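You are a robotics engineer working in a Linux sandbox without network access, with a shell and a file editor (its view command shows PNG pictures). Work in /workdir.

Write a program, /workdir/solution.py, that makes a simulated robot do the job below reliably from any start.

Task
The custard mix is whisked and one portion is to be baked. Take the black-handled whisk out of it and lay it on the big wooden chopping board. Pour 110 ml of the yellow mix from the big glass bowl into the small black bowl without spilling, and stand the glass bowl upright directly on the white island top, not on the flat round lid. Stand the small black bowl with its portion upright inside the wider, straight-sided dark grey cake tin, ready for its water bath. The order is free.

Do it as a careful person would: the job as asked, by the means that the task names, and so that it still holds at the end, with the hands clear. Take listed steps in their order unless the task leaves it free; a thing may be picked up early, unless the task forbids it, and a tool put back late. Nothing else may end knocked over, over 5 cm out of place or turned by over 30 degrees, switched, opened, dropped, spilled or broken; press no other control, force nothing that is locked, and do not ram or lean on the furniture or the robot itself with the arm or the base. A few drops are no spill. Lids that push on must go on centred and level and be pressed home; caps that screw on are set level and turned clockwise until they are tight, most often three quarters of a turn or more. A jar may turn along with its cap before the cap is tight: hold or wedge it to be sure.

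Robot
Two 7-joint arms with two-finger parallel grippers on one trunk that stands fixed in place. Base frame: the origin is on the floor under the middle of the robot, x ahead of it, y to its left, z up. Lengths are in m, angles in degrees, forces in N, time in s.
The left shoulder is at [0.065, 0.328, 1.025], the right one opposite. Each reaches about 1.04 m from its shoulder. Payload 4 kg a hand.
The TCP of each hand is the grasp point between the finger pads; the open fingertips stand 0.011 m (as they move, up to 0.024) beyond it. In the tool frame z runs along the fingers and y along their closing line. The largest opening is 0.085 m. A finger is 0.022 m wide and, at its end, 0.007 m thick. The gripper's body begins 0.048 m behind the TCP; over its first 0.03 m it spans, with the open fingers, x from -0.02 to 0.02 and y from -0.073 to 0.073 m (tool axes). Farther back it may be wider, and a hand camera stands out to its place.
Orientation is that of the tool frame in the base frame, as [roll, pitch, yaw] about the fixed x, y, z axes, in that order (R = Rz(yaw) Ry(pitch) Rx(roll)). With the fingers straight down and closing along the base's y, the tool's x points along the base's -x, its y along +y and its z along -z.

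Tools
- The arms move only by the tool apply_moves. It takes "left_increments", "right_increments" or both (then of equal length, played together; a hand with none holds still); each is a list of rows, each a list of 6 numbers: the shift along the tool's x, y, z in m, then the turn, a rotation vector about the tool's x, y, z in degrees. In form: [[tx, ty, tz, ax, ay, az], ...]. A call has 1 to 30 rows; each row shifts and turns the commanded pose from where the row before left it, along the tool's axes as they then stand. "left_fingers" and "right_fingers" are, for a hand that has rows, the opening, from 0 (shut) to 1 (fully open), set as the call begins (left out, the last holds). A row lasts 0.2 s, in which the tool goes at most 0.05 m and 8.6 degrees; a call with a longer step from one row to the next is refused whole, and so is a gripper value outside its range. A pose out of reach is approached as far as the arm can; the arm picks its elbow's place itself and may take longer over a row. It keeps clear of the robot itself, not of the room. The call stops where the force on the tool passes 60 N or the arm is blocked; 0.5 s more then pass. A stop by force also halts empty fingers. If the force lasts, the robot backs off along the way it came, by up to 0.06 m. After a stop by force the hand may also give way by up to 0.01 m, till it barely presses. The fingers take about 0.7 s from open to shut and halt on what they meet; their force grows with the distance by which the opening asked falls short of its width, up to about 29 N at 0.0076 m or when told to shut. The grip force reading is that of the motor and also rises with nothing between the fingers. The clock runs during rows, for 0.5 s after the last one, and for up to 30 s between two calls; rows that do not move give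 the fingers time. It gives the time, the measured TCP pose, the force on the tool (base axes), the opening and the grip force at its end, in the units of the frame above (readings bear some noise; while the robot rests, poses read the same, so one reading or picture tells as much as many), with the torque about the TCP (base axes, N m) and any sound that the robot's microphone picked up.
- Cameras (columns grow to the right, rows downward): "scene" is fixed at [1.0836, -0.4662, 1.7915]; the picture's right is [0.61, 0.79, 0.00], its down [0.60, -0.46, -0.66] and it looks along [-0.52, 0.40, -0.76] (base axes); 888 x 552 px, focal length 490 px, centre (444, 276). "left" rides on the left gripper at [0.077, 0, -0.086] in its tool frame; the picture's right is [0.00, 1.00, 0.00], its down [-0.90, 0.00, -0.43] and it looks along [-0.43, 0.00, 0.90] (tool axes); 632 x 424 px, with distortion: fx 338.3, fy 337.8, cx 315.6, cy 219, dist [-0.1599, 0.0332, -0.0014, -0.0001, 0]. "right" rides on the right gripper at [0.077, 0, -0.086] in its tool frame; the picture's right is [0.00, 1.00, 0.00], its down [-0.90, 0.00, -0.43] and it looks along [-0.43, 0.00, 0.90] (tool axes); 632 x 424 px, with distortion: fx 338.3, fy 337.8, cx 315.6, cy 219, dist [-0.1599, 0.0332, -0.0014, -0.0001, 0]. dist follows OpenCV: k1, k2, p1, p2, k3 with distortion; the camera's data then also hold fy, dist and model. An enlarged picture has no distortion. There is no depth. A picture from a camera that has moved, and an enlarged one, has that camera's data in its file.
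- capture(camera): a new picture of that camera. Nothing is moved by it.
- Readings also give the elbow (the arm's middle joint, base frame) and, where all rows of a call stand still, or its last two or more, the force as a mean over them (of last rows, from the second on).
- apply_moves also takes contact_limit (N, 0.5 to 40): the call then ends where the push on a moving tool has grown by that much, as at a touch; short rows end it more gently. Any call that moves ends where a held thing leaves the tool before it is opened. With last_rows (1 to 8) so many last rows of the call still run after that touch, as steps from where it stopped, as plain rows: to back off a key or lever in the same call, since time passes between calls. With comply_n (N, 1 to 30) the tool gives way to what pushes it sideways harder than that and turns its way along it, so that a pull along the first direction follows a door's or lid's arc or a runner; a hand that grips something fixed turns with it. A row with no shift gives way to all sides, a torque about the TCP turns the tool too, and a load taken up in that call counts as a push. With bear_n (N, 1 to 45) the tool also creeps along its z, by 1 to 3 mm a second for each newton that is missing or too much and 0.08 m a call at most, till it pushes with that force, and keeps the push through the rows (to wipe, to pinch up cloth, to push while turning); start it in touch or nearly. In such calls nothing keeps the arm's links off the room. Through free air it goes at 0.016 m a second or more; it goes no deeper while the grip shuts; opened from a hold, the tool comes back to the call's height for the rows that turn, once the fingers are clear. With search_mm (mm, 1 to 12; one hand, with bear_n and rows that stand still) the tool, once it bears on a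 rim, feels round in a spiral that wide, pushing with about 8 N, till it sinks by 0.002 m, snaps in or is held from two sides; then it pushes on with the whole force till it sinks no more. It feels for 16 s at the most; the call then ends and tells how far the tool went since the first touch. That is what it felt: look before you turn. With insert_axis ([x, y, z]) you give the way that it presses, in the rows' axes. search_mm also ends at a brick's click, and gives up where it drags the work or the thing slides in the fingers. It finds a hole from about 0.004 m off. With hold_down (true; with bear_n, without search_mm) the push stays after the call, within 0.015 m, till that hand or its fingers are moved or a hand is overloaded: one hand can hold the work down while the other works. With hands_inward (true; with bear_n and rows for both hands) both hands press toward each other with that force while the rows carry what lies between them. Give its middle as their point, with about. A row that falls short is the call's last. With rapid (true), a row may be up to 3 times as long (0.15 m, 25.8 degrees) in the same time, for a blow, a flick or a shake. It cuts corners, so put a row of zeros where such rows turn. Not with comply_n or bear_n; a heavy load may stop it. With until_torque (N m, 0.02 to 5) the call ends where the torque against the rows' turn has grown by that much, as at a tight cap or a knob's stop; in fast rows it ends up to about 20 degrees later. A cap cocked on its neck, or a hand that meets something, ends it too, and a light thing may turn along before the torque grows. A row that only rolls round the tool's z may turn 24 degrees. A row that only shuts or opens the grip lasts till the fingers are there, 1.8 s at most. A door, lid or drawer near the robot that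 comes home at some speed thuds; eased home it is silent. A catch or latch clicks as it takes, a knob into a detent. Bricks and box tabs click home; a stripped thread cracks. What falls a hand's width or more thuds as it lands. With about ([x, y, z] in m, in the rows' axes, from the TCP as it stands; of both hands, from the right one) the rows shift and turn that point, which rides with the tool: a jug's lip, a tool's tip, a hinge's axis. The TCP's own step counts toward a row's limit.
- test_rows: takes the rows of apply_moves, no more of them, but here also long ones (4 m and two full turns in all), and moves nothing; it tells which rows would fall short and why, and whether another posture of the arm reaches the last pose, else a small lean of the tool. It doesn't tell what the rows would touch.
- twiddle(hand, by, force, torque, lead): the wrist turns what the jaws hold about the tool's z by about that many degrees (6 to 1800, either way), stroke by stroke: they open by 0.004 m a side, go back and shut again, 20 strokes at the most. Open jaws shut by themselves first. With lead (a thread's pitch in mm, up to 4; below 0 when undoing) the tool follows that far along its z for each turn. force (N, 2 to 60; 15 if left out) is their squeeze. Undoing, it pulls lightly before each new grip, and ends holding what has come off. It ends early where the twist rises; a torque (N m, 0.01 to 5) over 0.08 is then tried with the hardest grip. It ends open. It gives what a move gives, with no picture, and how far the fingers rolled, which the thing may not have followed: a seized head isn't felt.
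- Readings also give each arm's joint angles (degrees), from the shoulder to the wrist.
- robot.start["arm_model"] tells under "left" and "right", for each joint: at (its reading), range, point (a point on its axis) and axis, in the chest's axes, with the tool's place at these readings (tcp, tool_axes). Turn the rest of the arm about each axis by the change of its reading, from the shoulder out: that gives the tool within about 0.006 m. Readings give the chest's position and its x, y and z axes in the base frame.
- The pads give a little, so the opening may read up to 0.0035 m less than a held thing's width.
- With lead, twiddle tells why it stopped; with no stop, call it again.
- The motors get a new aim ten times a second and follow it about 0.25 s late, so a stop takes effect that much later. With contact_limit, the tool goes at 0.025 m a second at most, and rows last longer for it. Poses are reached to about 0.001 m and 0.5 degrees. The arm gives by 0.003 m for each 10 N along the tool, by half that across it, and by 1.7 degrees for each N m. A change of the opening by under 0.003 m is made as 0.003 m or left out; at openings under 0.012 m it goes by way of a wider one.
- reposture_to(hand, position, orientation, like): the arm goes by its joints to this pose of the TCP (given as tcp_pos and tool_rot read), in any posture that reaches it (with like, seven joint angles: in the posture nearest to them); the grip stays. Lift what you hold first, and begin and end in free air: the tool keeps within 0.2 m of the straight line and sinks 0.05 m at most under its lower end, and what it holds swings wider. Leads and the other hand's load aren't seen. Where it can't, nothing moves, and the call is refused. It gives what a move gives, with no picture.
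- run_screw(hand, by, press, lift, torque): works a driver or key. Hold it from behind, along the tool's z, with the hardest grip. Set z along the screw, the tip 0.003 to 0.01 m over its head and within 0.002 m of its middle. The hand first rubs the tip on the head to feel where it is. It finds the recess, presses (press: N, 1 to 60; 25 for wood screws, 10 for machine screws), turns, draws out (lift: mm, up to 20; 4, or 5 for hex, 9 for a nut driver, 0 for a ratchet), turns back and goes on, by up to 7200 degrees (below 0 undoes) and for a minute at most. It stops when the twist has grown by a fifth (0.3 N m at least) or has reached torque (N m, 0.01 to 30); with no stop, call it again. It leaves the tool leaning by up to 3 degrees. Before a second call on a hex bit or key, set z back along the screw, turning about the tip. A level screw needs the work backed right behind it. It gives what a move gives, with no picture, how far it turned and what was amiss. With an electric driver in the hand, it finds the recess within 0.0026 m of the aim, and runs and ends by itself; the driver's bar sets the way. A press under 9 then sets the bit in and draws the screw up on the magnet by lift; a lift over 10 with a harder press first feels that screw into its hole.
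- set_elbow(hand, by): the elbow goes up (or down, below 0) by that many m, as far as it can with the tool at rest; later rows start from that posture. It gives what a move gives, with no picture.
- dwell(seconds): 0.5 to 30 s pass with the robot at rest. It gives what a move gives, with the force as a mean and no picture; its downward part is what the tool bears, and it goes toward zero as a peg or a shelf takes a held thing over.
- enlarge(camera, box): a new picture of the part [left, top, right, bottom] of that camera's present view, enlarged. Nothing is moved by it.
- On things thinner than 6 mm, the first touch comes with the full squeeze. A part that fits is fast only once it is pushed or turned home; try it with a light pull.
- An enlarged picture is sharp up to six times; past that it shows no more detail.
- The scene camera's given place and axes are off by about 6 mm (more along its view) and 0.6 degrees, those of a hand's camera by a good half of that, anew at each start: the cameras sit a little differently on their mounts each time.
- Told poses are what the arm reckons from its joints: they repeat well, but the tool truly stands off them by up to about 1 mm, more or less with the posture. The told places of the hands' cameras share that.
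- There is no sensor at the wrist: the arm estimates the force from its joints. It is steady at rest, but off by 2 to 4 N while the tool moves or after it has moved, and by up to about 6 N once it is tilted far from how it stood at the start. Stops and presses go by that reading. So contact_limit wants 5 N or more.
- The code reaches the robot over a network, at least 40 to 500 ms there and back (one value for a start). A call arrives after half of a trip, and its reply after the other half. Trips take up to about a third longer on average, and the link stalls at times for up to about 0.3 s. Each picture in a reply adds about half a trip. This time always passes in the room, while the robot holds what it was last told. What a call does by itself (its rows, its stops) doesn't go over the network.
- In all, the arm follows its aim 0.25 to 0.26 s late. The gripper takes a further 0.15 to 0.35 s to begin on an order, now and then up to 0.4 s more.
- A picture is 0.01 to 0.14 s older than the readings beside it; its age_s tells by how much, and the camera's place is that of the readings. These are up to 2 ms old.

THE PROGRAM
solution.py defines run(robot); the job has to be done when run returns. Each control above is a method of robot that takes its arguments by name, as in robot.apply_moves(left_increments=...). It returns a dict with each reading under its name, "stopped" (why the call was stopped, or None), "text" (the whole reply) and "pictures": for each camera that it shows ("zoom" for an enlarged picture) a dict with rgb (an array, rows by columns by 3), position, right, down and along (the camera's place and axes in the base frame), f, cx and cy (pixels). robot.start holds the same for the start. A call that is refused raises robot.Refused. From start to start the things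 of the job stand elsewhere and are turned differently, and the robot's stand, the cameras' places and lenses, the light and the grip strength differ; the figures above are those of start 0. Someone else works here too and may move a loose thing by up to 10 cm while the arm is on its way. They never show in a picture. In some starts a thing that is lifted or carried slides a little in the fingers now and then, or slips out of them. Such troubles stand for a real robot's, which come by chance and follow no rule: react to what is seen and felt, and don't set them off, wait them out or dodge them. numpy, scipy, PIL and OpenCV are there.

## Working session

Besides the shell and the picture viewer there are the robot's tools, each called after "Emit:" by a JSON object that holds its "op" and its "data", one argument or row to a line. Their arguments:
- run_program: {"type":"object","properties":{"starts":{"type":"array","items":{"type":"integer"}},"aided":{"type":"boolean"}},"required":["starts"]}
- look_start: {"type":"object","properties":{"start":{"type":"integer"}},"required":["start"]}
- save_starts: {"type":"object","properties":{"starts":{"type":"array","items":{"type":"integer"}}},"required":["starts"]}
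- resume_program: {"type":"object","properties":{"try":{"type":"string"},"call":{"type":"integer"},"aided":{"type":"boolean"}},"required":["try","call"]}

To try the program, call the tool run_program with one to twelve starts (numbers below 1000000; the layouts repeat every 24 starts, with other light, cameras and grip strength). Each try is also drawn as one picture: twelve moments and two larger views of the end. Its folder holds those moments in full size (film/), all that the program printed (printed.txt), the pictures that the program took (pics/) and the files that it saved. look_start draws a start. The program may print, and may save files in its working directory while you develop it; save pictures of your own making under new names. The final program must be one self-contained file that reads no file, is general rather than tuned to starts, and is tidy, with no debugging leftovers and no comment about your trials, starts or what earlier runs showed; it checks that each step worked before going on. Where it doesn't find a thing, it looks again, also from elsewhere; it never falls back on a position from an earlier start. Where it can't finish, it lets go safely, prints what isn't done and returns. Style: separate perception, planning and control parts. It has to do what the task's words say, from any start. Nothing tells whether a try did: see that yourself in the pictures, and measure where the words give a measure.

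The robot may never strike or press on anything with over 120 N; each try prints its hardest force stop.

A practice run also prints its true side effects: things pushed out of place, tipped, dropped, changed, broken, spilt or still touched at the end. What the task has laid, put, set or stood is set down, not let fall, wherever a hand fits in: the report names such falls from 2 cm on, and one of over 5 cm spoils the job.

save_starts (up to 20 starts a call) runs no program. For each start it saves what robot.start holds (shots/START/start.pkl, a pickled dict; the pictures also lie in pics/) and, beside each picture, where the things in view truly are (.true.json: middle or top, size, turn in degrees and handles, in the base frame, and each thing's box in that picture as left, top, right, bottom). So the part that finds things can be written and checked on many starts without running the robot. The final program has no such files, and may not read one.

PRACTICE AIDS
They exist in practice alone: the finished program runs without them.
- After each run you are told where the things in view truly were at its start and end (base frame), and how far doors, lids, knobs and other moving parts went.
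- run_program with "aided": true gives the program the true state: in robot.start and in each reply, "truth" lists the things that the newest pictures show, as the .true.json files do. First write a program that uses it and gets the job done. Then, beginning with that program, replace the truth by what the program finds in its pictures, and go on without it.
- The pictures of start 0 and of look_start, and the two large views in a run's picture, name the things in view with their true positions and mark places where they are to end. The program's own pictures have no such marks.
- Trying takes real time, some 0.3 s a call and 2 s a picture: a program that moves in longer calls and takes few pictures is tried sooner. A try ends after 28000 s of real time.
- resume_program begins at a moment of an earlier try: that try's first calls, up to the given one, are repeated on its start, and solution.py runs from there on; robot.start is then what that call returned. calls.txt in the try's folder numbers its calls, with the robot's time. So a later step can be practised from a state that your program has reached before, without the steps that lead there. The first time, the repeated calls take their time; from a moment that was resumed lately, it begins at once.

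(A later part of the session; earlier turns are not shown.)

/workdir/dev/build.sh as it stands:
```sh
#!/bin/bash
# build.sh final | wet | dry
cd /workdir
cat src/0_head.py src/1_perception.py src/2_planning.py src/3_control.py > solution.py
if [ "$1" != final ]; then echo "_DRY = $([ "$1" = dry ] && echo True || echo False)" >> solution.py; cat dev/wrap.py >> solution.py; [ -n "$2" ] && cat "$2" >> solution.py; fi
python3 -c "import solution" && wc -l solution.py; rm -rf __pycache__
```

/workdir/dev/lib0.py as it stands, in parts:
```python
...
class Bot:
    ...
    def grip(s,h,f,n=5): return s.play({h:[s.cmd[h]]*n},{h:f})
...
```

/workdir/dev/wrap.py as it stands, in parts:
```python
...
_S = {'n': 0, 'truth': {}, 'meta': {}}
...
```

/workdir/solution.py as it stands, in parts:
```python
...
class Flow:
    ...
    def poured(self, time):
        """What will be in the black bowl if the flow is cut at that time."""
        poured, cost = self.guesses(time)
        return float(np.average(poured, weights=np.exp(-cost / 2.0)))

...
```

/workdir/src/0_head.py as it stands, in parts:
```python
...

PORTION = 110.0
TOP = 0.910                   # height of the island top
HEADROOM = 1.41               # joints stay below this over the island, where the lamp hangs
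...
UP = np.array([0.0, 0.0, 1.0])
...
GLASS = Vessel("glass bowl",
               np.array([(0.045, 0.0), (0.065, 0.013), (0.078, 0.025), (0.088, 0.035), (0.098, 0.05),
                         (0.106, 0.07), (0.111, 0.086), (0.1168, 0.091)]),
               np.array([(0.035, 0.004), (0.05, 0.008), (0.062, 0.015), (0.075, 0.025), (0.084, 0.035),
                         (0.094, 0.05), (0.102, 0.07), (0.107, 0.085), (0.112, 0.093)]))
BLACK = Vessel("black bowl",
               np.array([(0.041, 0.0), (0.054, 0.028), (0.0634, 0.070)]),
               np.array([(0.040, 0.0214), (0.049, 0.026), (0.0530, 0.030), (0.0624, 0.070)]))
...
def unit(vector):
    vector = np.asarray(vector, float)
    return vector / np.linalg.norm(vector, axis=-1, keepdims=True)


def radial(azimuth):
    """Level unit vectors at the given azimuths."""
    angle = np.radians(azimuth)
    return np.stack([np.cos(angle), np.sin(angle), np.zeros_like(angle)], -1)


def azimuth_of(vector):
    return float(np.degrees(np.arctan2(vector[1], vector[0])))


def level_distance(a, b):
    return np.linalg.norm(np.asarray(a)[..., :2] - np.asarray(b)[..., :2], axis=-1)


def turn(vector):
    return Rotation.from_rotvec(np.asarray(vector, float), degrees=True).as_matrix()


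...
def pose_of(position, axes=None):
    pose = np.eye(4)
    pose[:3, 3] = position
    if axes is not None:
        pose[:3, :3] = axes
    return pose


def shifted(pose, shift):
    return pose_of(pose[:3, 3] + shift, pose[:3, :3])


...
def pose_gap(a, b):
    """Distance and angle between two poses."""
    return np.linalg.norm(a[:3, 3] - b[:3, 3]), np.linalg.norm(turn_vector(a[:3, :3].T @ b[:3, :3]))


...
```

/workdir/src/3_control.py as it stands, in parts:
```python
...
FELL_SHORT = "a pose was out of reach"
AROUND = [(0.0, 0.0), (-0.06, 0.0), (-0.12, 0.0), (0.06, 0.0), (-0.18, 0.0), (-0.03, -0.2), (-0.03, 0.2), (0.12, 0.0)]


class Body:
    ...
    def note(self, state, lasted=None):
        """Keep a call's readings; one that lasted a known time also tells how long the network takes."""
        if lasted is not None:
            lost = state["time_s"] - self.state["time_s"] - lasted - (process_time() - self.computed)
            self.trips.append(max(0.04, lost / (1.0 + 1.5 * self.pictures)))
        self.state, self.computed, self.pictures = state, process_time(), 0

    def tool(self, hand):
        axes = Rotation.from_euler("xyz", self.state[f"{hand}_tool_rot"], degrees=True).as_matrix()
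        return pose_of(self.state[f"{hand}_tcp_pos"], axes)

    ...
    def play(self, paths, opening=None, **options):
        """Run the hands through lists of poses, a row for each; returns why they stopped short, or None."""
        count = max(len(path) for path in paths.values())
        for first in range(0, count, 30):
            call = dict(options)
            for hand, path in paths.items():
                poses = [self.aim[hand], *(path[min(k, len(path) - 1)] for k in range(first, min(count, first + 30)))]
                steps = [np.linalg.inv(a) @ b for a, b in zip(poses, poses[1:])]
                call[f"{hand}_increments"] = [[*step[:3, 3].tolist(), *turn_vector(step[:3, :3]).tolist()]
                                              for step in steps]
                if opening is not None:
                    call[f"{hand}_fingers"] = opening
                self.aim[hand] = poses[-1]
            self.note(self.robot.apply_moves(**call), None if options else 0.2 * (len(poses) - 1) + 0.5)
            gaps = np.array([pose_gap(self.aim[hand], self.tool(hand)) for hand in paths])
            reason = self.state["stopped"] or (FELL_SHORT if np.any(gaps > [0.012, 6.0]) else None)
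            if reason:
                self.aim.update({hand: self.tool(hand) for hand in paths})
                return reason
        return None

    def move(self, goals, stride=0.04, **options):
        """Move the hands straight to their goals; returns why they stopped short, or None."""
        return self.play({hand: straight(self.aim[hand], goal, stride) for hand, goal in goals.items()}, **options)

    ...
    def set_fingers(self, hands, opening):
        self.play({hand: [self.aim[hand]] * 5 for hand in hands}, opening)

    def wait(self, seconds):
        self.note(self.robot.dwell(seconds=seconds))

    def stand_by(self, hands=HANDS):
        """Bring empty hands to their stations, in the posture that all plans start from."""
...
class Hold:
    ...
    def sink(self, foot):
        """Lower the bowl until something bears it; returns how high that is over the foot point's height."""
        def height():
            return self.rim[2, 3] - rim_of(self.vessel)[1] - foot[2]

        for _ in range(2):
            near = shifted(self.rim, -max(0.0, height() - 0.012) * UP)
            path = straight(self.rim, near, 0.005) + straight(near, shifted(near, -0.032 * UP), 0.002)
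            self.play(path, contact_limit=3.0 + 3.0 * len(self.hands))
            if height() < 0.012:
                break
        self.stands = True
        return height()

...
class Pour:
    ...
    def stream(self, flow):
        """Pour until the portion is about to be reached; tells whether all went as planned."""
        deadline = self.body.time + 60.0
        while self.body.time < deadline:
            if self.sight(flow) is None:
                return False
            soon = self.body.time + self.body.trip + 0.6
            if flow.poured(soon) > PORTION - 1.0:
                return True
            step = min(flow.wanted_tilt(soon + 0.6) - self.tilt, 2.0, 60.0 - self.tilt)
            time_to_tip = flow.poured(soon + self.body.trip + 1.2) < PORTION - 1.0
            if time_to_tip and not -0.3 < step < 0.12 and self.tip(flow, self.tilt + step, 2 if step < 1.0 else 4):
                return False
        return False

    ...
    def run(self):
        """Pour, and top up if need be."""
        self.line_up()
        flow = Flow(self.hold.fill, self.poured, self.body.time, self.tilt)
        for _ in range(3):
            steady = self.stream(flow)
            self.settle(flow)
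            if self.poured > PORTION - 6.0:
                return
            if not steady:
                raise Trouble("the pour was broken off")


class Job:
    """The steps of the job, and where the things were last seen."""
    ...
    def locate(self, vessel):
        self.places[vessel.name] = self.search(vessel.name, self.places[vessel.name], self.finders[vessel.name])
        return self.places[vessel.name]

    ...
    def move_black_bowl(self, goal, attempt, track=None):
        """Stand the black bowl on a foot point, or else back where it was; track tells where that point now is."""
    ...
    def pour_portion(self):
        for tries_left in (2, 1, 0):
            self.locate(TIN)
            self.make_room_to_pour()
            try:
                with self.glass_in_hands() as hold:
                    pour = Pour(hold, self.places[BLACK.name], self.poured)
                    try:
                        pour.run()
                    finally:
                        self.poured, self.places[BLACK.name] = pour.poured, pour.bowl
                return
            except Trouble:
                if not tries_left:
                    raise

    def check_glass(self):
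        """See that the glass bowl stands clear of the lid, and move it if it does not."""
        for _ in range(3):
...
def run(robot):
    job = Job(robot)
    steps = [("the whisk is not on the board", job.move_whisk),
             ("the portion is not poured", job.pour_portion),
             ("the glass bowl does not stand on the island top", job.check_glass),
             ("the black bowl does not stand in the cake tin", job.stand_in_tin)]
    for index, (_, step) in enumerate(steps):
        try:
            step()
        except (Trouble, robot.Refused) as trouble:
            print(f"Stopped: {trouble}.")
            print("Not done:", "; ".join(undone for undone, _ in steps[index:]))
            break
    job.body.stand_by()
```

```bash
cd /workdir; python3 - <<'E'
import glob,re,numpy as np
for r in sorted(glob.glob('runs/01[3456]_start*/log.txt')):
    first={};n='0';out=[];seen=set()
    for l in open(r):
        m=re.match(r' *(\d+) ',l)
        if m: n=m.group(1)
        m=re.match(r' +TRUTH ([a-z _]+) \[([^\]]*)\]',l)
        if m:
            k=m.group(1);p=np.array(eval(m.group(2)))
            first.setdefault(k,p)
            d=p-first[k]
            if np.linalg.norm(d)>.012 and k not in seen: seen.add(k); out.append('%s@%s%s'%(k[:5],n,(d*100).round().astype(int)))
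    print(r[5:-8],*out)
E
```

```text
013_start0 whisk@15[ 1  0 13] glass@41[0 0 9] black@84[ 1  0 10]
013_start1 whisk@15[ 1  0 13] glass@40[0 0 9] black@82[ 0  0 10]
013_start10 whisk@15[ 1  0 14] glass@40[ 0  0 10] black@82[ 0  0 10]
013_start11 whisk@15[ 1  0 13] glass@40[0 0 9] black@78[7 2 0]
013_start2 whisk@15[ 1  0 13] glass@40[0 1 8] black@83[ 1  0 10]
013_start3 whisk@15[ 1  0 12] glass@40[ 0  0 10] black@83[ 1  0 10]
013_start4 whisk@15[-6 -1  1]
013_start5 whisk@15[ 1  0 13] glass@40[-1  0  7] bowl @73[1 0 0] black@136[ 0  0 10]
013_start6 whisk@15[ 1  1 12] glass@40[ 0  0 10] black@84[ 1  0 10]
013_start7 whisk@15[ 1  0 13] glass@40[0 0 9] black@84[ 0  0 10]
013_start8 whisk@15[-5 -1  1]
013_start9 whisk@15[ 1  0 13] glass@41[0 0 9] black@84[ 1  0 10]
014_start0 whisk@15[1 0 6]
014_start1 whisk@15[0 0 5]
014_start10 whisk@15[2 1 3]
014_start11 whisk@15[2 0 0]
014_start2 whisk@15[2 1 5]
014_start3 whisk@15[3 1 5]
014_start4 whisk@15[2 1 6]
014_start5 whisk@15[4 0 6]
014_start6 whisk@15[2 1 4]
014_start7 whisk@15[3 1 9]
014_start8 whisk@15[-5  1  1]
014_start9 whisk@15[5 1 8]
015_start0 whisk@15[ 5  1 10] glass@40[ 0  0 10] black@205[ 1  0 10]
015_start1 whisk@15[4 1 9] glass@40[0 0 9] black@107[ 0  0 10]
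015_start10 whisk@15[ 3  1 10] glass@40[0 0 9] black@151[ 1  0 10]
015_start11 whisk@15[ 5  1 10] glass@40[ 0  0 10] black@119[ 1  0 10]
015_start2 whisk@15[ 5  1 10] glass@40[ 0  0 10] black@109[1 0 0]
015_start3 whisk@15[5 1 9] glass@40[0 0 9] black@130[ 1  0 10]
015_start4 whisk@15[ 5  1 10] glass@40[ 0  0 10] black@144[1 1 8]
015_start5 whisk@15[ 5  0 10] glass@40[0 0 9] black@131[ 1 -1  0]
015_start6 whisk@15[4 2 9] glass@40[1 1 8] black@106[ 1  0 10]
015_start7 whisk@15[4 1 9] glass@40[ 0  0 10] black@118[ 1 -1 10]
015_start8 whisk@15[ 4  1 10] glass@40[0 0 9] black@141[ 1  0 10]
015_start9 whisk@15[4 1 9] glass@40[ 0  0 10] black@144[1 0 0]
016_start24 whisk@15[ 4  1 10] glass@40[-1  3  4] black@122[1 1 0]
016_start25 whisk@15[ 4  1 10] glass@40[0 0 9] black@110[ 1  0 10]
016_start26 whisk@15[ 4  1 10] glass@40[ 0  0 10] black@120[ 1  1 10]
016_start27 whisk@15[ 4  1 10] glass@40[ 0 -1  8] black@134[ 0  0 10]
016_start28 whisk@15[5 1 9] glass@40[ 0  0 10] black@116[ 0  0 10]
016_start29 whisk@15[ 4  1 10] glass@40[ 0  0 10] black@104[ 1  0 10]
016_start30 whisk@15[4 1 9] glass@40[0 0 9] black@112[ 1  0 10]
016_start31 whisk@15[4 1 9] glass@40[ 0  0 10] black@101[ 1  0 10]
016_start32 whisk@15[4 1 9] glass@40[0 0 9] black@107[ 1  0 10]
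016_start33 whisk@15[ 5  1 10] glass@40[0 0 9] black@103[ 1  1 10]
016_start34 whisk@15[ 5  1 10] glass@40[ 0  0 10] black@122[ 1  0 10]
016_start35 whisk@15[ 4  1 10] glass@40[ 0  0 10] black@121[ 0  1 10]
```

```bash
cd /workdir; grep -n -B14 -A30 "^ 78 " runs/013_start11/log.txt | sed 's/J\[[^]]*\]//g' | cut -c1-220
```

```text
151- 74        capture left  
152-      spot_dark_vessel cake tin -> ([0.687 0.305 0.91 ], 0.841) [0.06s]
153-      fit_dark_rim cake tin -> (P[0.687 0.309 0.984] r[0. 0. 0.], 0.483) [0.03s]
154- 75        capture scene  
155-      spot_dark_vessel cake tin -> ([0.697 0.287 0.91 ], 0.987) [0.06s]
156-      fit_dark_rim cake tin -> (P[0.696 0.286 0.984] r[0. 0. 0.], 0.864) [0.02s]
157- 76  142.5 apply_ l n8 [0.291, 0.2674, 1.148] F[2, 0, 0] w0.0000   
158- 77        capture left  
159-      spot_dark_vessel black bowl -> ([0.407 0.25  0.91 ], 0.956) [0.06s]
160-      fit_dark_rim black bowl -> (P[0.403 0.255 0.98 ] r[0. 0. 0.], 0.608) [0.03s]
161-      black_bowl_heading -> 11.687 [0.01s]
162-      black_bowl_heading -> None [0.19s]
163-      black_bowl_heading -> 11.687 [0.01s]
164-      black_bowl_heading -> 10.889 [0.01s]
165: 78  146.9 apply_ l n16 [0.4112, 0.3269, 1.0269] F[1, -1, 2] w0.0319  r n16 [0.4358, 0.1918, 1.0267] F[-2, 0, 1] w0.0319   
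166-      TRUTH black bowl [0.477, 0.275, 0.945] 0
167- 79        capture left  
168- 80        capture right  
169-      spot_dark_vessel black bowl -> ([0.481 0.277 0.91 ], 0.731) [0.04s]
170-      fit_dark_rim black bowl -> (P[0.473 0.274 0.98 ] r[0. 0. 0.], 0.408) [0.02s]
171-      spot_dark_vessel black bowl -> ([0.481 0.277 0.91 ], 0.795) [0.04s]
172-      fit_dark_rim black bowl -> (P[0.475 0.273 0.98 ] r[0. 0. 0.], 0.571) [0.03s]
173- 81  150.2 apply_ l n10 [0.4817, 0.3451, 1.0269] F[-1, 0, 1] w0.0319  r n10 [0.5104, 0.2095, 1.0253] F[0, 0, -1] w0.0319   
174- 82        capture left  
175- 83        capture right  
176-      spot_dark_vessel black bowl -> ([0.48  0.271 0.91 ], 0.707) [0.04s]
177-      fit_dark_rim black bowl -> (P[0.474 0.275 0.98 ] r[0. 0. 0.], 0.462) [0.02s]
178-      spot_dark_vessel black bowl -> ([0.48  0.271 0.91 ], 0.632) [0.04s]
179-      fit_dark_rim black bowl -> (P[0.476 0.277 0.98 ] r[0. 0. 0.], 0.433) [0.02s]
180- 84  151.6 apply_ l n1 [0.483, 0.3473, 1.0267] F[0, 0, 0] w0.0319  r n1 [0.511, 0.2121, 1.0264] F[-1, -1, 0] w0.0319   
181- 85  154.2 apply_ l n6 [0.481, 0.3365, 0.9782] F[0, 1, 1] w0.0319  r n6 [0.5054, 0.2217, 0.977] F[-2, -2, 0] w0.0319   
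182- 86  156.4 apply_ l n5 [0.4807, 0.3345, 0.9788] F[0, -1, 1] w0.0029  r n5 [0.5042, 0.2235, 0.9778] F[-2, 1, 0] w0.0048   
183-      TRUTH black bowl [0.479, 0.276, 0.946] 0
184-      black_bowl_heading -> 10.889 [0.01s]
185- 87  159.2 apply_ l n11 [0.4816, 0.3352, 1.0776] F[0, -2, -2] w0.0029  r n11 [0.5051, 0.2239, 1.0755] F[-3, 2, -2] w0.0048   
186-      TRUTH black bowl [0.48, 0.276, 1.044] 1
187- 88  164.1 apply_ l n21 [0.6944, 0.3679, 1.0769] F[-1, -3, -2] w0.0029  r n21 [0.7164, 0.2567, 1.0754] F[-1, 2, -3] w0.0043   
188-      TRUTH black bowl [0.691, 0.31, 1.043] 1
189- 89        capture left  
190- 90        capture right  
191- 91        capture scene  
192-      spot_dark_vessel cake tin -> ([0.697 0.287 0.91 ], 0.761) [0.07s]
193-      fit_dark_rim cake tin -> (P[0.697 0.285 0.984] r[0. 0. 0.], 0.500) [0.02s]
194- 92  166.0 apply_ l n3 [0.6937, 0.3682, 1.0604] F[0, -2, 0] w0.0029  r n3 [0.7161, 0.2568, 1.0584] F[-1, 1, -2] w0.0043   
195-      TRUTH black bowl [0.691, 0.31, 1.026] 1
```

```bash
cd /workdir; grep -H "left the tool" runs/*/log.txt | sed 's/J\[[^]]*\]//g' | cut -c1-210; cat dev/slides.py
```

```text
runs/010_start6/log.txt:111  210.9 apply_ l n11 [0.3578, 0.311, 1.0773] F[1, -1, -3] w0.0000  ['stopped in row 11 (left hand): the held thing left the tool; the commanded pose is now the measured one'] STOP sto
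runs/011_start6/log.txt: 25  227.4 apply_ l n1 [0.358, 0.3159, 1.0341] F[2, -2, -3] w0.0000  ['stopped in row 1 (left hand): the held thing left the tool; the commanded pose is now the measured one'] STOP stopp
runs/013_start4/log.txt: 15   44.7 apply_ r n22 [0.5078, 0.0205, 1.0917] F[0, 1, 0] w0.0000  ['stopped in row 7 (right hand): the held thing left the tool; the commanded pose is now the measured one'] STOP stop
runs/013_start8/log.txt: 15   38.7 apply_ r n22 [0.4112, 0.0171, 1.0934] F[-2, 1, 0] w0.0000  ['stopped in row 7 (right hand): the held thing left the tool; the commanded pose is now the measured one'] STOP sto
runs/014_start10/log.txt: 49   91.2 apply_ r n5 [0.5349, 0.0153, 1.0303] F[3, 0, 3] w0.0255  ['stopped in row 1 (right hand): the held thing left the tool; the commanded pose is now the measured one'] STOP stop
runs/014_start11/log.txt: 15   43.8 apply_ r n9 [0.486, 0.0204, 1.0773] F[0, 0, -1] w0.0000  ['stopped in row 5 (right hand): the held thing left the tool; the commanded pose is now the measured one'] STOP stop
runs/014_start8/log.txt: 15   42.9 apply_ r n8 [0.4164, 0.0177, 1.1263] F[-2, 0, 1] w0.0000  ['stopped in row 8 (right hand): the held thing left the tool; the commanded pose is now the measured one'] STOP stop
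runs/016_start24/log.txt: 40   98.7 apply_ l n18 [0.6527, 0.1495, 1.0734] F[-1, -1, -13] w0.0137  r n18 [0.6523, -0.0678, 1.0852] F[-1, 2, -1] w0.0000  ['stopped in row 17 (right hand): the held thing left the 
exec(open('dev/pt.py').read());exec(open('src/2_planning.py').read())
import re,os
for run in sys.argv[1:]:
    print(run);last=None
    for f in sorted(glob.glob(f'runs/{run}/v*.pkl')):
        p,t,s=pickle.load(open(f,'rb'));T={x['name']:x for x in t or [] if 'centre' in x}
        if 'glass mixing bowl' not in T or not all(.001<s[h+'_grip_width']<.012 for h in HANDS): continue
        c=np.array(T['glass mixing bowl']['centre']);tilt=T['glass mixing bowl']['tilt']
        nom=blend(*[tool(s,h)@np.linalg.inv(GLASS_GRIPS[h]) for h in HANDS],.5)
        rel=carried(np.linalg.inv(nom),c)+[0,0,.0445]
        o=(tuple((rel*1e3).round().astype(int).tolist()),s['left_grip_width'],s['right_grip_width'])
        if last is None or np.abs(np.array(o[0])-last[0]).max()>1.5 or abs(o[1]-last[1])+abs(o[2]-last[2])>.0003: print('  ',f[-7:-4],'%.0f'%s['time_s'],*o,'pitch',round(tilt-tilt_of(nom)),s['left_grip_force'],s['right_grip_force']);last=o
```

```bash
cd /workdir; python3 - <<'E'
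p='src/3_control.py'; s=open(p).read()
def rep(a,b):
    global s
    assert s.count(a)==1,(s.count(a),a)
    s=s.replace(a,b)
rep('''AROUND = [(0.0, 0.0), (-0.06, 0.0), (-0.12, 0.0), (0.06, 0.0), (-0.18, 0.0), (-0.03, -0.2), (-0.03, 0.2), (0.12, 0.0)]
''','''
# Where to look for a whisk that has left the fingers, reckoned from the hand.
AROUND = [(0.0, 0.0), (-0.06, 0.0), (-0.12, 0.0), (0.06, 0.0), (-0.18, 0.0), (-0.03, -0.2), (-0.03, 0.2), (0.12, 0.0)]
''')
rep('''            self.note(self.robot.apply_moves(**call), None if options else 0.2 * (len(poses) - 1) + 0.5)
            gaps = np.array([pose_gap(self.aim[hand], self.tool(hand)) for hand in paths])
            reason = self.state["stopped"] or (FELL_SHORT if np.any(gaps > [0.012, 6.0]) else None)
            if reason:
''','''            try:
                self.note(self.robot.apply_moves(**call), None if options else 0.2 * (len(poses) - 1) + 0.5)
                gaps = np.array([pose_gap(self.aim[hand], self.tool(hand)) for hand in paths])
                reason = self.state["stopped"] or (FELL_SHORT if np.any(gaps > [0.012, 6.0]) else None)
            except self.robot.Refused as refusal:
                self.wait(0.5)
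                reason = str(refusal)
            if reason:
''')
rep('''        for _ in range(2):
            near = shifted(self.rim, -max''','''        for _ in range(2 if self.pinching == self.hands else 4):
            near = shifted(self.rim, -max''')
rep('''            if flow.poured(soon) > PORTION - 1.0:
                return True
''','''            self.poured = flow.poured(soon)
            if self.poured > PORTION - 1.0:
                return True
''')
rep('''            if self.poured > PORTION - 6.0:
                return
''','''            if self.poured > PORTION - LEEWAY:
                return
''')
rep('''            except Trouble:
                if not tries_left:
                    raise
''','''            except Trouble:
                if self.poured > PORTION - LEEWAY:
                    return
                if not tries_left:
                    raise
''')
rep('''            break
    job.body.stand_by()''','''            break
    if job.poured > PORTION + 2.0 * LEEWAY:
        print(f"Not as asked: the portion is about {job.poured:.0f} ml.")
    job.body.stand_by()''')
open(p,'w').write(s)
p='src/0_head.py'; s=open(p).read()
rep('PORTION = 110.0\n','PORTION, LEEWAY = 110.0, 6.0  # a portion that is short by more than the leeway is topped up\n')
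open(p,'w').write(s)
E
dev/build.sh final; python3 -m pyflakes solution.py 2>&1 | head; awk 'length>120{print FILENAME": "FNR": "length}' src/*; for w in $(grep -oE "^(def|class) \w+|^    def \w+|^[A-Z_]+( ?,| =)" solution.py | sed -E 's/^ *(def|class) //; s/ ?[,=]//' | sort -u); do c=$(grep -cw -- "$w" solution.py); [ $c -lt 2 ] && echo unused $w; done
```

```text
1638 solution.py
python3.13: No module named pyflakes
```

```bash
cd /workdir; cat > dev/x6.py <<'E'
_KEYS = {(0.3335, 0.1742, 1.191): 3, (0.3155, 0.2046, 1.2223): 8, (0.3235, 0.192, 1.1912): 5, (0.2902, 0.2392, 1.2541): 9, (0.2701, 0.261, 1.2598): 2, (0.3732, 0.2684, 1.1913): 11, (0.3145, 0.2058, 1.218): 6, (0.3407, 0.3088, 1.2195): 7, (0.3552, 0.2922, 1.2265): 0, (0.3128, 0.209, 1.2283): 10, (0.3816, 0.2568, 1.1909): 4, (0.3823, 0.2551, 1.191): 1}
def _which(robot): return _KEYS.get(tuple(robot.start["left_tcp_pos"]), -1)
def _once(key):
    if _S.get(key): return False
    _S[key] = True; print('RESULT fake', key, 'at call', _S['n']); return True
_V = {0:(.045,0,15),1:(.045,0,0),2:(.045,.02,0),3:(.045,.035,0),4:(.045,.02,15),5:(.045,.035,15),6:(.045,.03,-8),7:(.09,.03,0),8:(.09,0,33),9:(.07,.04,10),10:(.03,.02,0),11:(.09,.04,20)}
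_lay = Job.lay_whisk
def _l(self, hand, grip, axis):
    if not _once('drop'):
        if _S['start'] in (5, 9) and _once('board'): self.board = shifted(self.board, [.03, .08, 0] if _S['start'] == 5 else [-.07, -.05, 0])
        return _lay(self, hand, grip, axis)
    rise, fwd, rot = _V[_S['start']]
    goal = pose_of(grip[:3, 3] + rise * UP + fwd * radial(azimuth_of(axis)), turn(unit(np.cross(axis, UP)) * rot) @ grip[:3, :3])
    self.body.move({hand: goal}, 0.012); self.body.set_fingers([hand], 0.5); self.body.wait(1.0)
    print('RESULT after', _S['truth'].get('whisk'))
    return False
Job.lay_whisk = _l
_room = Job.make_room_to_pour
_ph = pouring_heading
def _r(self):
    s = _S['start']
    if s in (0, 3) and _once('unreachable'):
        home = self.locate(BLACK); g = globals()
        g['pouring_heading'] = lambda arms, b, t: None if level_distance(b, home) < .04 else _ph(arms, b, t)
    if s in (1, 2, 7, 8) and _once('shift black'):
        home = self.locate(BLACK); self.move_black_bowl(home + {1: [0, .1, 0], 2: [.05, .09, 0], 7: [.0, .1, 0], 8: [.0, -.09, 0]}[s], 0)
    _room(self)
    if s in (4, 10) and _once('wrong black'): self.places[BLACK.name] = self.places[BLACK.name] + ([.06, .05, 0] if s == 4 else [.0, .04, 0])
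Job.make_room_to_pour = _r
_pinch = Job.pinch
def _p(self, vessel, heading, grips):
    if vessel is GLASS and _S['start'] in (6, 11) and _once('wrong glass'): self.places[GLASS.name] = self.places[GLASS.name] + ([.05, -.06, 0] if _S['start'] == 6 else [.025, .02, 0])
    return _pinch(self, vessel, heading, grips)
Job.pinch = _p
_set = Job.set_black_bowl
def _s(self, hold, goal, track):
    if track and _S['start'] in (5, 9) and _once('wrong tin'): goal = goal + [-.05, .06, 0]
    return _set(self, hold, goal, track)
Job.set_black_bowl = _s
_r2 = run
def run(robot):
    _S['start'] = _which(robot); _r2(robot)
E
dev/build.sh dry dev/x6.py
```

```text
1756 solution.py
```

Emit:
{"op": "run_program", "data": {
  "starts": [0,1,2,3,4,5,6,7,8,9,10,11],
  "aided": true
}}

```text
start 0: the program ran to its end; ended at 339 s after 161 calls; force stops 0; side effects: none; picture: runs/017_start0/film.png
truly, at the start (base frame, m): whisk middle [0.572, 0.028, 0.999], turned 11.0 degrees; big chopping board top [0.612, -0.322, 0.959], turned 90.0 degrees; glass mixing bowl middle [0.647, 0.038, 0.96], turned 90.0 degrees; black bowl middle [0.466, 0.264, 0.945], turned -165.0 degrees; island top [0.83, 0.02, 0.91], turned 90.0 degrees; cake tin top [0.74, 0.31, 0.914], turned 90.0 degrees; bowl lid middle [0.632, 0.036, 0.915], turned 90.0 degrees; chopping board middle [0.612, -0.322, 0.935], turned 89.0 degrees
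truly, at the end (base frame, m): whisk middle [0.613, -0.318, 0.983], turned -57.0 degrees; big chopping board top [0.612, -0.322, 0.959], turned 90.0 degrees; glass mixing bowl middle [0.869, -0.01, 0.957], turned 91.0 degrees; black bowl middle [0.745, 0.311, 0.949], turned -168.0 degrees; island top [0.83, 0.02, 0.91], turned 90.0 degrees; cake tin top [0.74, 0.308, 0.914], turned 90.0 degrees; chopping board middle [0.612, -0.322, 0.935], turned 89.0 degrees; sieve middle [0.675, 0.531, 0.932], turned -153.0 degrees; cake tin middle [0.74, 0.308, 0.947], turned 90.0 degrees
truly, parts that move: kitchen timer dial turns from 0 (shut) to 355 (open) degrees: 0 at the start, 0 to 0 on the way, 0 at the end
RESULT fake drop at call 14
RESULT after ([0.567, 0.027, 0.998], 28, [[0.488, 0.013, 1.039]])
RESULT fake unreachable at call 39

start 1: the program ran to its end; ended at 297 s after 130 calls; force stops 0; side effects: none; picture: runs/017_start1/film.png
truly, at the start (base frame, m): whisk middle [0.522, 0.028, 0.999], turned 11.0 degrees; big chopping board top [0.562, -0.322, 0.959], turned 90.0 degrees; glass mixing bowl middle [0.597, 0.038, 0.96], turned 90.0 degrees; black bowl middle [0.409, 0.253, 0.945], turned 170.0 degrees; island top [0.78, 0.02, 0.91], turned 90.0 degrees; cake tin top [0.69, 0.31, 0.914], turned 90.0 degrees; bowl lid middle [0.582, 0.036, 0.915], turned 90.0 degrees; chopping board middle [0.562, -0.322, 0.935], turned 89.0 degrees; cake tin middle [0.69, 0.31, 0.947], turned 90.0 degrees; sieve middle [0.625, 0.531, 0.932], turned -153.0 degrees
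truly, at the end (base frame, m): whisk middle [0.551, -0.317, 0.983], turned -59.0 degrees; big chopping board top [0.562, -0.322, 0.959], turned 90.0 degrees; glass mixing bowl middle [0.817, -0.016, 0.957], turned 89.0 degrees; black bowl middle [0.692, 0.305, 0.949], turned 174.0 degrees; island top [0.78, 0.02, 0.91], turned 90.0 degrees; cake tin top [0.691, 0.305, 0.914], turned 91.0 degrees; chopping board middle [0.562, -0.322, 0.935], turned 89.0 degrees; sieve middle [0.625, 0.531, 0.932], turned -153.0 degrees; cake tin middle [0.691, 0.305, 0.947], turned 91.0 degrees
truly, parts that move: kitchen timer dial turns from 0 (shut) to 355 (open) degrees: 0 at the start, 0 to 0 on the way, 0 at the end
RESULT fake drop at call 14
RESULT after ([0.447, 0.012, 0.997], 33, [[0.372, 0.003, 0.947]])
RESULT fake shift black at call 48

start 2: the program ran to its end; ended at 286 s after 134 calls; force stops 0; side effects: none; picture: runs/017_start2/film.png
truly, at the start (base frame, m): whisk middle [0.522, 0.078, 0.999], turned 11.0 degrees; big chopping board top [0.562, -0.272, 0.959], turned 90.0 degrees; glass mixing bowl middle [0.597, 0.088, 0.96], turned 90.0 degrees; black bowl middle [0.445, 0.319, 0.945], turned -98.0 degrees; island top [0.78, 0.07, 0.91], turned 90.0 degrees; cake tin top [0.69, 0.36, 0.914], turned 90.0 degrees; bowl lid middle [0.582, 0.086, 0.915], turned 90.0 degrees; chopping board middle [0.562, -0.272, 0.935], turned 89.0 degrees
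truly, at the end (base frame, m): whisk middle [0.558, -0.269, 0.983], turned -58.0 degrees; big chopping board top [0.562, -0.272, 0.959], turned 90.0 degrees; glass mixing bowl middle [0.817, 0.032, 0.957], turned 90.0 degrees; black bowl middle [0.7, 0.354, 0.949], turned -106.0 degrees; cake tin top [0.692, 0.353, 0.914], turned 91.0 degrees; chopping board middle [0.562, -0.272, 0.935], turned 89.0 degrees; sieve middle [0.625, 0.581, 0.932], turned -153.0 degrees; cake tin middle [0.692, 0.353, 0.947], turned 91.0 degrees; measuring jug middle [0.617, -0.538, 0.969], turned -5.0 degrees
truly, parts that move: kitchen timer dial turns from 0 (shut) to 355 (open) degrees: 0 at the start, 0 to 0 on the way, 0 at the end
RESULT fake drop at call 14
RESULT after ([0.548, 0.077, 0.999], 26, [[0.463, 0.064, 1.027]])
RESULT fake shift black at call 49

start 3: the program ran to its end; ended at 242 s after 125 calls; force stops 0; side effects: none; picture: runs/017_start3/film.png
truly, at the start (base frame, m): whisk middle [0.472, -0.022, 0.999], turned 11.0 degrees; big chopping board top [0.512, -0.372, 0.959], turned 90.0 degrees; glass mixing bowl middle [0.547, -0.012, 0.96], turned 90.0 degrees; black bowl middle [0.372, 0.205, 0.945], turned -174.0 degrees; island top [0.73, -0.03, 0.91], turned 90.0 degrees; cake tin top [0.64, 0.26, 0.914], turned 90.0 degrees; bowl lid middle [0.532, -0.014, 0.915], turned 90.0 degrees; chopping board middle [0.512, -0.372, 0.935], turned 89.0 degrees; cake tin middle [0.64, 0.26, 0.947], turned 90.0 degrees; sieve middle [0.575, 0.481, 0.932], turned -153.0 degrees
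truly, at the end (base frame, m): whisk middle [0.514, -0.37, 0.983], turned -56.0 degrees; big chopping board top [0.512, -0.372, 0.959], turned 90.0 degrees; glass mixing bowl middle [0.769, -0.059, 0.957], turned 90.0 degrees; black bowl middle [0.653, 0.262, 0.949], turned 177.0 degrees; island top [0.73, -0.03, 0.91], turned 90.0 degrees; cake tin top [0.64, 0.259, 0.914], turned 90.0 degrees; chopping board middle [0.512, -0.372, 0.935], turned 89.0 degrees; sieve middle [0.575, 0.481, 0.932], turned -153.0 degrees; cake tin middle [0.64, 0.259, 0.947], turned 90.0 degrees; bowl lid middle [0.531, -0.014, 0.915], turned 90.0 degrees; spent vanilla pod middle [0.724, -0.301, 0.912], turned 94.0 degrees
truly, parts that move: kitchen timer dial turns from 0 (shut) to 355 (open) degrees: 0 at the start, 0 to 0 on the way, 0 at the end
RESULT fake drop at call 14
RESULT after ([0.494, -0.023, 0.998], 29, [[0.411, -0.036, 1.029]])
RESULT fake unreachable at call 39

start 4: the program ran to its end; ended at 283 s after 141 calls; force stops 0; side effects: none; picture: runs/017_start4/film.png
truly, at the start (base frame, m): whisk middle [0.572, 0.028, 0.999], turned 11.0 degrees; big chopping board top [0.612, -0.322, 0.959], turned 90.0 degrees; glass mixing bowl middle [0.647, 0.038, 0.96], turned 90.0 degrees; black bowl middle [0.469, 0.247, 0.945], turned -176.0 degrees; island top [0.83, 0.02, 0.91], turned 90.0 degrees; cake tin top [0.74, 0.31, 0.914], turned 90.0 degrees; bowl lid middle [0.632, 0.036, 0.915], turned 90.0 degrees; chopping board middle [0.612, -0.322, 0.935], turned 89.0 degrees; cake tin middle [0.74, 0.31, 0.947], turned 90.0 degrees; sieve middle [0.675, 0.531, 0.932], turned -153.0 degrees
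truly, at the end (base frame, m): whisk middle [0.604, -0.326, 0.983], turned -56.0 degrees; big chopping board top [0.612, -0.322, 0.959], turned 90.0 degrees; glass mixing bowl middle [0.867, -0.01, 0.957], turned 89.0 degrees; black bowl middle [0.748, 0.312, 0.949], turned -179.0 degrees; cake tin top [0.741, 0.306, 0.914], turned 90.0 degrees; chopping board middle [0.612, -0.322, 0.935], turned 89.0 degrees; sieve middle [0.675, 0.531, 0.932], turned -153.0 degrees; cake tin middle [0.741, 0.306, 0.947], turned 90.0 degrees
truly, parts that move: kitchen timer dial turns from 0 (shut) to 355 (open) degrees: 0 at the start, 0 to 0 on the way, 0 at the end
RESULT fake drop at call 14
RESULT after ([0.594, 0.032, 0.997], 21, [[0.511, 0.018, 1.029]])
RESULT fake wrong black at call 42
RESULT trouble at call 57 the black bowl is not under the lip

start 5: the program ran to its end; ended at 240 s after 113 calls; force stops 0; side effects: none; picture: runs/017_start5/film.png
truly, at the start (base frame, m): whisk middle [0.522, -0.022, 0.999], turned 11.0 degrees; big chopping board top [0.562, -0.372, 0.959], turned 90.0 degrees; glass mixing bowl middle [0.597, -0.012, 0.96], turned 90.0 degrees; black bowl middle [0.399, 0.203, 0.945], turned 91.0 degrees; island top [0.78, -0.03, 0.91], turned 90.0 degrees; cake tin top [0.69, 0.26, 0.914], turned 90.0 degrees; bowl lid middle [0.582, -0.014, 0.915], turned 90.0 degrees; chopping board middle [0.562, -0.372, 0.935], turned 89.0 degrees
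truly, at the end (base frame, m): whisk middle [0.561, -0.383, 0.983], turned -59.0 degrees; big chopping board top [0.562, -0.372, 0.959], turned 90.0 degrees; glass mixing bowl middle [0.822, -0.048, 0.957], turned 89.0 degrees; black bowl middle [0.695, 0.258, 0.949], turned 87.0 degrees; island top [0.78, -0.03, 0.91], turned 90.0 degrees; cake tin top [0.69, 0.26, 0.914], turned 90.0 degrees; chopping board middle [0.562, -0.372, 0.935], turned 89.0 degrees; sieve middle [0.625, 0.481, 0.932], turned -153.0 degrees; cake tin middle [0.69, 0.26, 0.947], turned 90.0 degrees; bowl lid middle [0.582, -0.014, 0.915], turned 90.0 degrees
truly, parts that move: kitchen timer dial turns from 0 (shut) to 355 (open) degrees: 0 at the start, 0 to 0 on the way, 0 at the end
RESULT fake drop at call 14
RESULT after ([0.546, -0.024, 0.998], 21, [[0.463, -0.04, 1.028]])
RESULT fake board at call 25
RESULT fake wrong tin at call 97

start 6: the program ran to its end; ended at 250 s after 113 calls; force stops 0; side effects: none; picture: runs/017_start6/film.png
truly, at the start (base frame, m): whisk middle [0.472, 0.028, 0.999], turned 11.0 degrees; big chopping board top [0.512, -0.322, 0.959], turned 90.0 degrees; glass mixing bowl middle [0.547, 0.038, 0.96], turned 90.0 degrees; black bowl middle [0.348, 0.252, 0.945], turned 93.0 degrees; island top [0.73, 0.02, 0.91], turned 90.0 degrees; cake tin top [0.64, 0.31, 0.914], turned 90.0 degrees; bowl lid middle [0.532, 0.036, 0.915], turned 90.0 degrees; chopping board middle [0.512, -0.322, 0.935], turned 89.0 degrees; cake tin middle [0.64, 0.31, 0.947], turned 90.0 degrees
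truly, at the end (base frame, m): whisk middle [0.52, -0.314, 0.983], turned -55.0 degrees; big chopping board top [0.512, -0.322, 0.959], turned 90.0 degrees; glass mixing bowl middle [0.763, -0.009, 0.957], turned 90.0 degrees; black bowl middle [0.651, 0.307, 0.949], turned 77.0 degrees; island top [0.73, 0.02, 0.91], turned 90.0 degrees; cake tin top [0.64, 0.31, 0.914], turned 90.0 degrees; chopping board middle [0.512, -0.322, 0.935], turned 89.0 degrees; sieve middle [0.575, 0.532, 0.932], turned -153.0 degrees; cake tin middle [0.64, 0.31, 0.947], turned 90.0 degrees; bowl lid middle [0.532, 0.036, 0.915], turned 90.0 degrees; measuring jug middle [0.567, -0.588, 0.969], turned -5.0 degrees; spent vanilla pod middle [0.724, -0.251, 0.912], turned 94.0 degrees
truly, parts that move: kitchen timer dial turns from 0 (shut) to 355 (open) degrees: 0 at the start, 0 to 0 on the way, 0 at the end
RESULT fake drop at call 14
RESULT after ([0.494, 0.034, 0.998], 22, [[0.41, 0.023, 1.029]])
RESULT fake wrong glass at call 44

start 7: the program ran to its end; ended at 300 s after 144 calls; force stops 0; side effects: none; picture: runs/017_start7/film.png
truly, at the start (base frame, m): whisk middle [0.522, 0.078, 0.999], turned 11.0 degrees; big chopping board top [0.562, -0.272, 0.959], turned 90.0 degrees; glass mixing bowl middle [0.597, 0.088, 0.96], turned 90.0 degrees; black bowl middle [0.417, 0.322, 0.945], turned 102.0 degrees; island top [0.78, 0.07, 0.91], turned 90.0 degrees; cake tin top [0.69, 0.36, 0.914], turned 90.0 degrees; bowl lid middle [0.582, 0.086, 0.915], turned 90.0 degrees; chopping board middle [0.562, -0.272, 0.935], turned 89.0 degrees
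truly, at the end (base frame, m): whisk middle [0.561, -0.263, 0.983], turned -58.0 degrees; big chopping board top [0.562, -0.272, 0.959], turned 90.0 degrees; glass mixing bowl middle [0.817, 0.044, 0.957], turned 89.0 degrees; black bowl middle [0.692, 0.36, 0.949], turned 103.0 degrees; island top [0.78, 0.07, 0.91], turned 90.0 degrees; cake tin top [0.69, 0.359, 0.914], turned 90.0 degrees; chopping board middle [0.562, -0.272, 0.935], turned 89.0 degrees; sieve middle [0.625, 0.581, 0.932], turned -153.0 degrees; cake tin middle [0.69, 0.359, 0.947], turned 90.0 degrees; measuring jug middle [0.617, -0.538, 0.969], turned -5.0 degrees
truly, parts that move: kitchen timer dial turns from 0 (shut) to 355 (open) degrees: 0 at the start, 0 to 0 on the way, 0 at the end
RESULT fake drop at call 14
RESULT after ([0.45, 0.075, 0.998], 48, [[0.376, 0.06, 0.948]])
RESULT fake shift black at call 60

start 8: the program ran to its end; ended at 264 s after 138 calls; force stops 0; side effects: none; picture: runs/017_start8/film.png
truly, at the start (base frame, m): whisk middle [0.472, 0.028, 0.999], turned 11.0 degrees; big chopping board top [0.512, -0.322, 0.959], turned 90.0 degrees; glass mixing bowl middle [0.547, 0.038, 0.96], turned 90.0 degrees; black bowl middle [0.417, 0.262, 0.945], turned 167.0 degrees; island top [0.73, 0.02, 0.91], turned 90.0 degrees; cake tin top [0.64, 0.31, 0.914], turned 90.0 degrees; bowl lid middle [0.532, 0.036, 0.915], turned 90.0 degrees; chopping board middle [0.512, -0.322, 0.935], turned 89.0 degrees; cake tin middle [0.64, 0.31, 0.947], turned 90.0 degrees
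truly, at the end (base frame, m): whisk middle [0.51, -0.327, 0.983], turned -59.0 degrees; big chopping board top [0.512, -0.322, 0.959], turned 90.0 degrees; glass mixing bowl middle [0.77, -0.022, 0.957], turned 91.0 degrees; black bowl middle [0.648, 0.313, 0.949], turned 159.0 degrees; island top [0.73, 0.02, 0.91], turned 90.0 degrees; cake tin top [0.64, 0.309, 0.914], turned 90.0 degrees; chopping board middle [0.512, -0.322, 0.935], turned 89.0 degrees; sieve middle [0.575, 0.531, 0.932], turned -153.0 degrees; cake tin middle [0.64, 0.309, 0.947], turned 90.0 degrees; bowl lid middle [0.534, 0.035, 0.915], turned 90.0 degrees; measuring jug middle [0.567, -0.588, 0.969], turned -5.0 degrees; spent vanilla pod middle [0.724, -0.251, 0.912], turned 94.0 degrees
truly, parts that move: kitchen timer dial turns from 0 (shut) to 355 (open) degrees: 0 at the start, 0 to 0 on the way, 0 at the end
RESULT fake drop at call 14
RESULT after ([0.49, 0.032, 0.997], 30, [[0.409, 0.016, 1.032]])
RESULT fake shift black at call 39

start 9: the program ran to its end; ended at 236 s after 111 calls; force stops 0; side effects: none; picture: runs/017_start9/film.png
truly, at the start (base frame, m): whisk middle [0.572, 0.028, 0.999], turned 11.0 degrees; big chopping board top [0.612, -0.322, 0.959], turned 90.0 degrees; glass mixing bowl middle [0.647, 0.038, 0.96], turned 90.0 degrees; black bowl middle [0.486, 0.27, 0.945], turned 90.0 degrees; island top [0.83, 0.02, 0.91], turned 90.0 degrees; cake tin top [0.74, 0.31, 0.914], turned 90.0 degrees; bowl lid middle [0.632, 0.036, 0.915], turned 90.0 degrees; chopping board middle [0.612, -0.322, 0.935], turned 89.0 degrees
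truly, at the end (base frame, m): whisk middle [0.615, -0.325, 0.983], turned -58.0 degrees; big chopping board top [0.612, -0.322, 0.959], turned 90.0 degrees; glass mixing bowl middle [0.862, -0.012, 0.957], turned 90.0 degrees; black bowl middle [0.751, 0.307, 0.949], turned 96.0 degrees; cake tin top [0.74, 0.309, 0.914], turned 90.0 degrees; chopping board middle [0.612, -0.322, 0.935], turned 89.0 degrees; sieve middle [0.675, 0.531, 0.932], turned -153.0 degrees; cake tin middle [0.74, 0.309, 0.947], turned 90.0 degrees
truly, parts that move: kitchen timer dial turns from 0 (shut) to 355 (open) degrees: 0 at the start, 0 to 0 on the way, 0 at the end
RESULT fake drop at call 14
RESULT after ([0.595, 0.03, 0.998], 20, [[0.512, 0.016, 1.028]])
RESULT fake board at call 25
RESULT fake wrong tin at call 95

start 10: the program ran to its end; ended at 276 s after 146 calls; force stops 0; side effects: none; picture: runs/017_start10/film.png
truly, at the start (base frame, m): whisk middle [0.572, 0.028, 0.999], turned 11.0 degrees; big chopping board top [0.612, -0.322, 0.959], turned 90.0 degrees; glass mixing bowl middle [0.647, 0.038, 0.96], turned 90.0 degrees; black bowl middle [0.527, 0.268, 0.945], turned 168.0 degrees; island top [0.83, 0.02, 0.91], turned 90.0 degrees; cake tin top [0.74, 0.31, 0.914], turned 90.0 degrees; bowl lid middle [0.632, 0.036, 0.915], turned 90.0 degrees
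truly, at the end (base frame, m): whisk middle [0.602, -0.331, 0.983], turned -59.0 degrees; big chopping board top [0.612, -0.322, 0.959], turned 90.0 degrees; glass mixing bowl middle [0.864, -0.02, 0.957], turned 91.0 degrees; black bowl middle [0.752, 0.313, 0.949], turned 164.0 degrees; island top [0.83, 0.02, 0.91], turned 90.0 degrees; cake tin top [0.74, 0.308, 0.914], turned 89.0 degrees; chopping board middle [0.612, -0.322, 0.935], turned 89.0 degrees; sieve middle [0.675, 0.532, 0.932], turned -153.0 degrees; cake tin middle [0.74, 0.308, 0.947], turned 89.0 degrees
truly, parts that move: kitchen timer dial turns from 0 (shut) to 355 (open) degrees: 0 at the start, 0 to 0 on the way, 0 at the end
RESULT fake drop at call 14
RESULT after ([0.594, 0.03, 0.997], 22, [[0.511, 0.015, 1.029]])
RESULT fake wrong black at call 44
RESULT trouble at call 59 the black bowl is not under the lip

start 11: the program ran to its end; ended at 253 s after 124 calls; force stops 0; side effects: none; picture: runs/017_start11/film.png
truly, at the start (base frame, m): whisk middle [0.522, 0.028, 0.999], turned 11.0 degrees; big chopping board top [0.562, -0.322, 0.959], turned 90.0 degrees; glass mixing bowl middle [0.597, 0.038, 0.96], turned 90.0 degrees; black bowl middle [0.407, 0.255, 0.945], turned 173.0 degrees; island top [0.78, 0.02, 0.91], turned 90.0 degrees; cake tin top [0.69, 0.31, 0.914], turned 90.0 degrees; bowl lid middle [0.582, 0.036, 0.915], turned 90.0 degrees; cake tin middle [0.69, 0.31, 0.947], turned 90.0 degrees; sieve middle [0.625, 0.532, 0.932], turned -153.0 degrees
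truly, at the end (base frame, m): whisk middle [0.557, -0.319, 0.983], turned -57.0 degrees; big chopping board top [0.562, -0.322, 0.959], turned 90.0 degrees; glass mixing bowl middle [0.816, -0.02, 0.957], turned 89.0 degrees; black bowl middle [0.695, 0.308, 0.949], turned 173.0 degrees; island top [0.78, 0.02, 0.91], turned 90.0 degrees; cake tin top [0.691, 0.307, 0.914], turned 90.0 degrees; chopping board middle [0.562, -0.322, 0.935], turned 89.0 degrees; sieve middle [0.625, 0.532, 0.932], turned -153.0 degrees; cake tin middle [0.691, 0.307, 0.947], turned 90.0 degrees
truly, parts that move: kitchen timer dial turns from 0 (shut) to 355 (open) degrees: 0 at the start, 0 to 0 on the way, 0 at the end
RESULT fake drop at call 14
RESULT after ([0.541, 0.027, 0.996], 25, [[0.46, 0.013, 1.032]])
RESULT fake wrong glass at call 44
```

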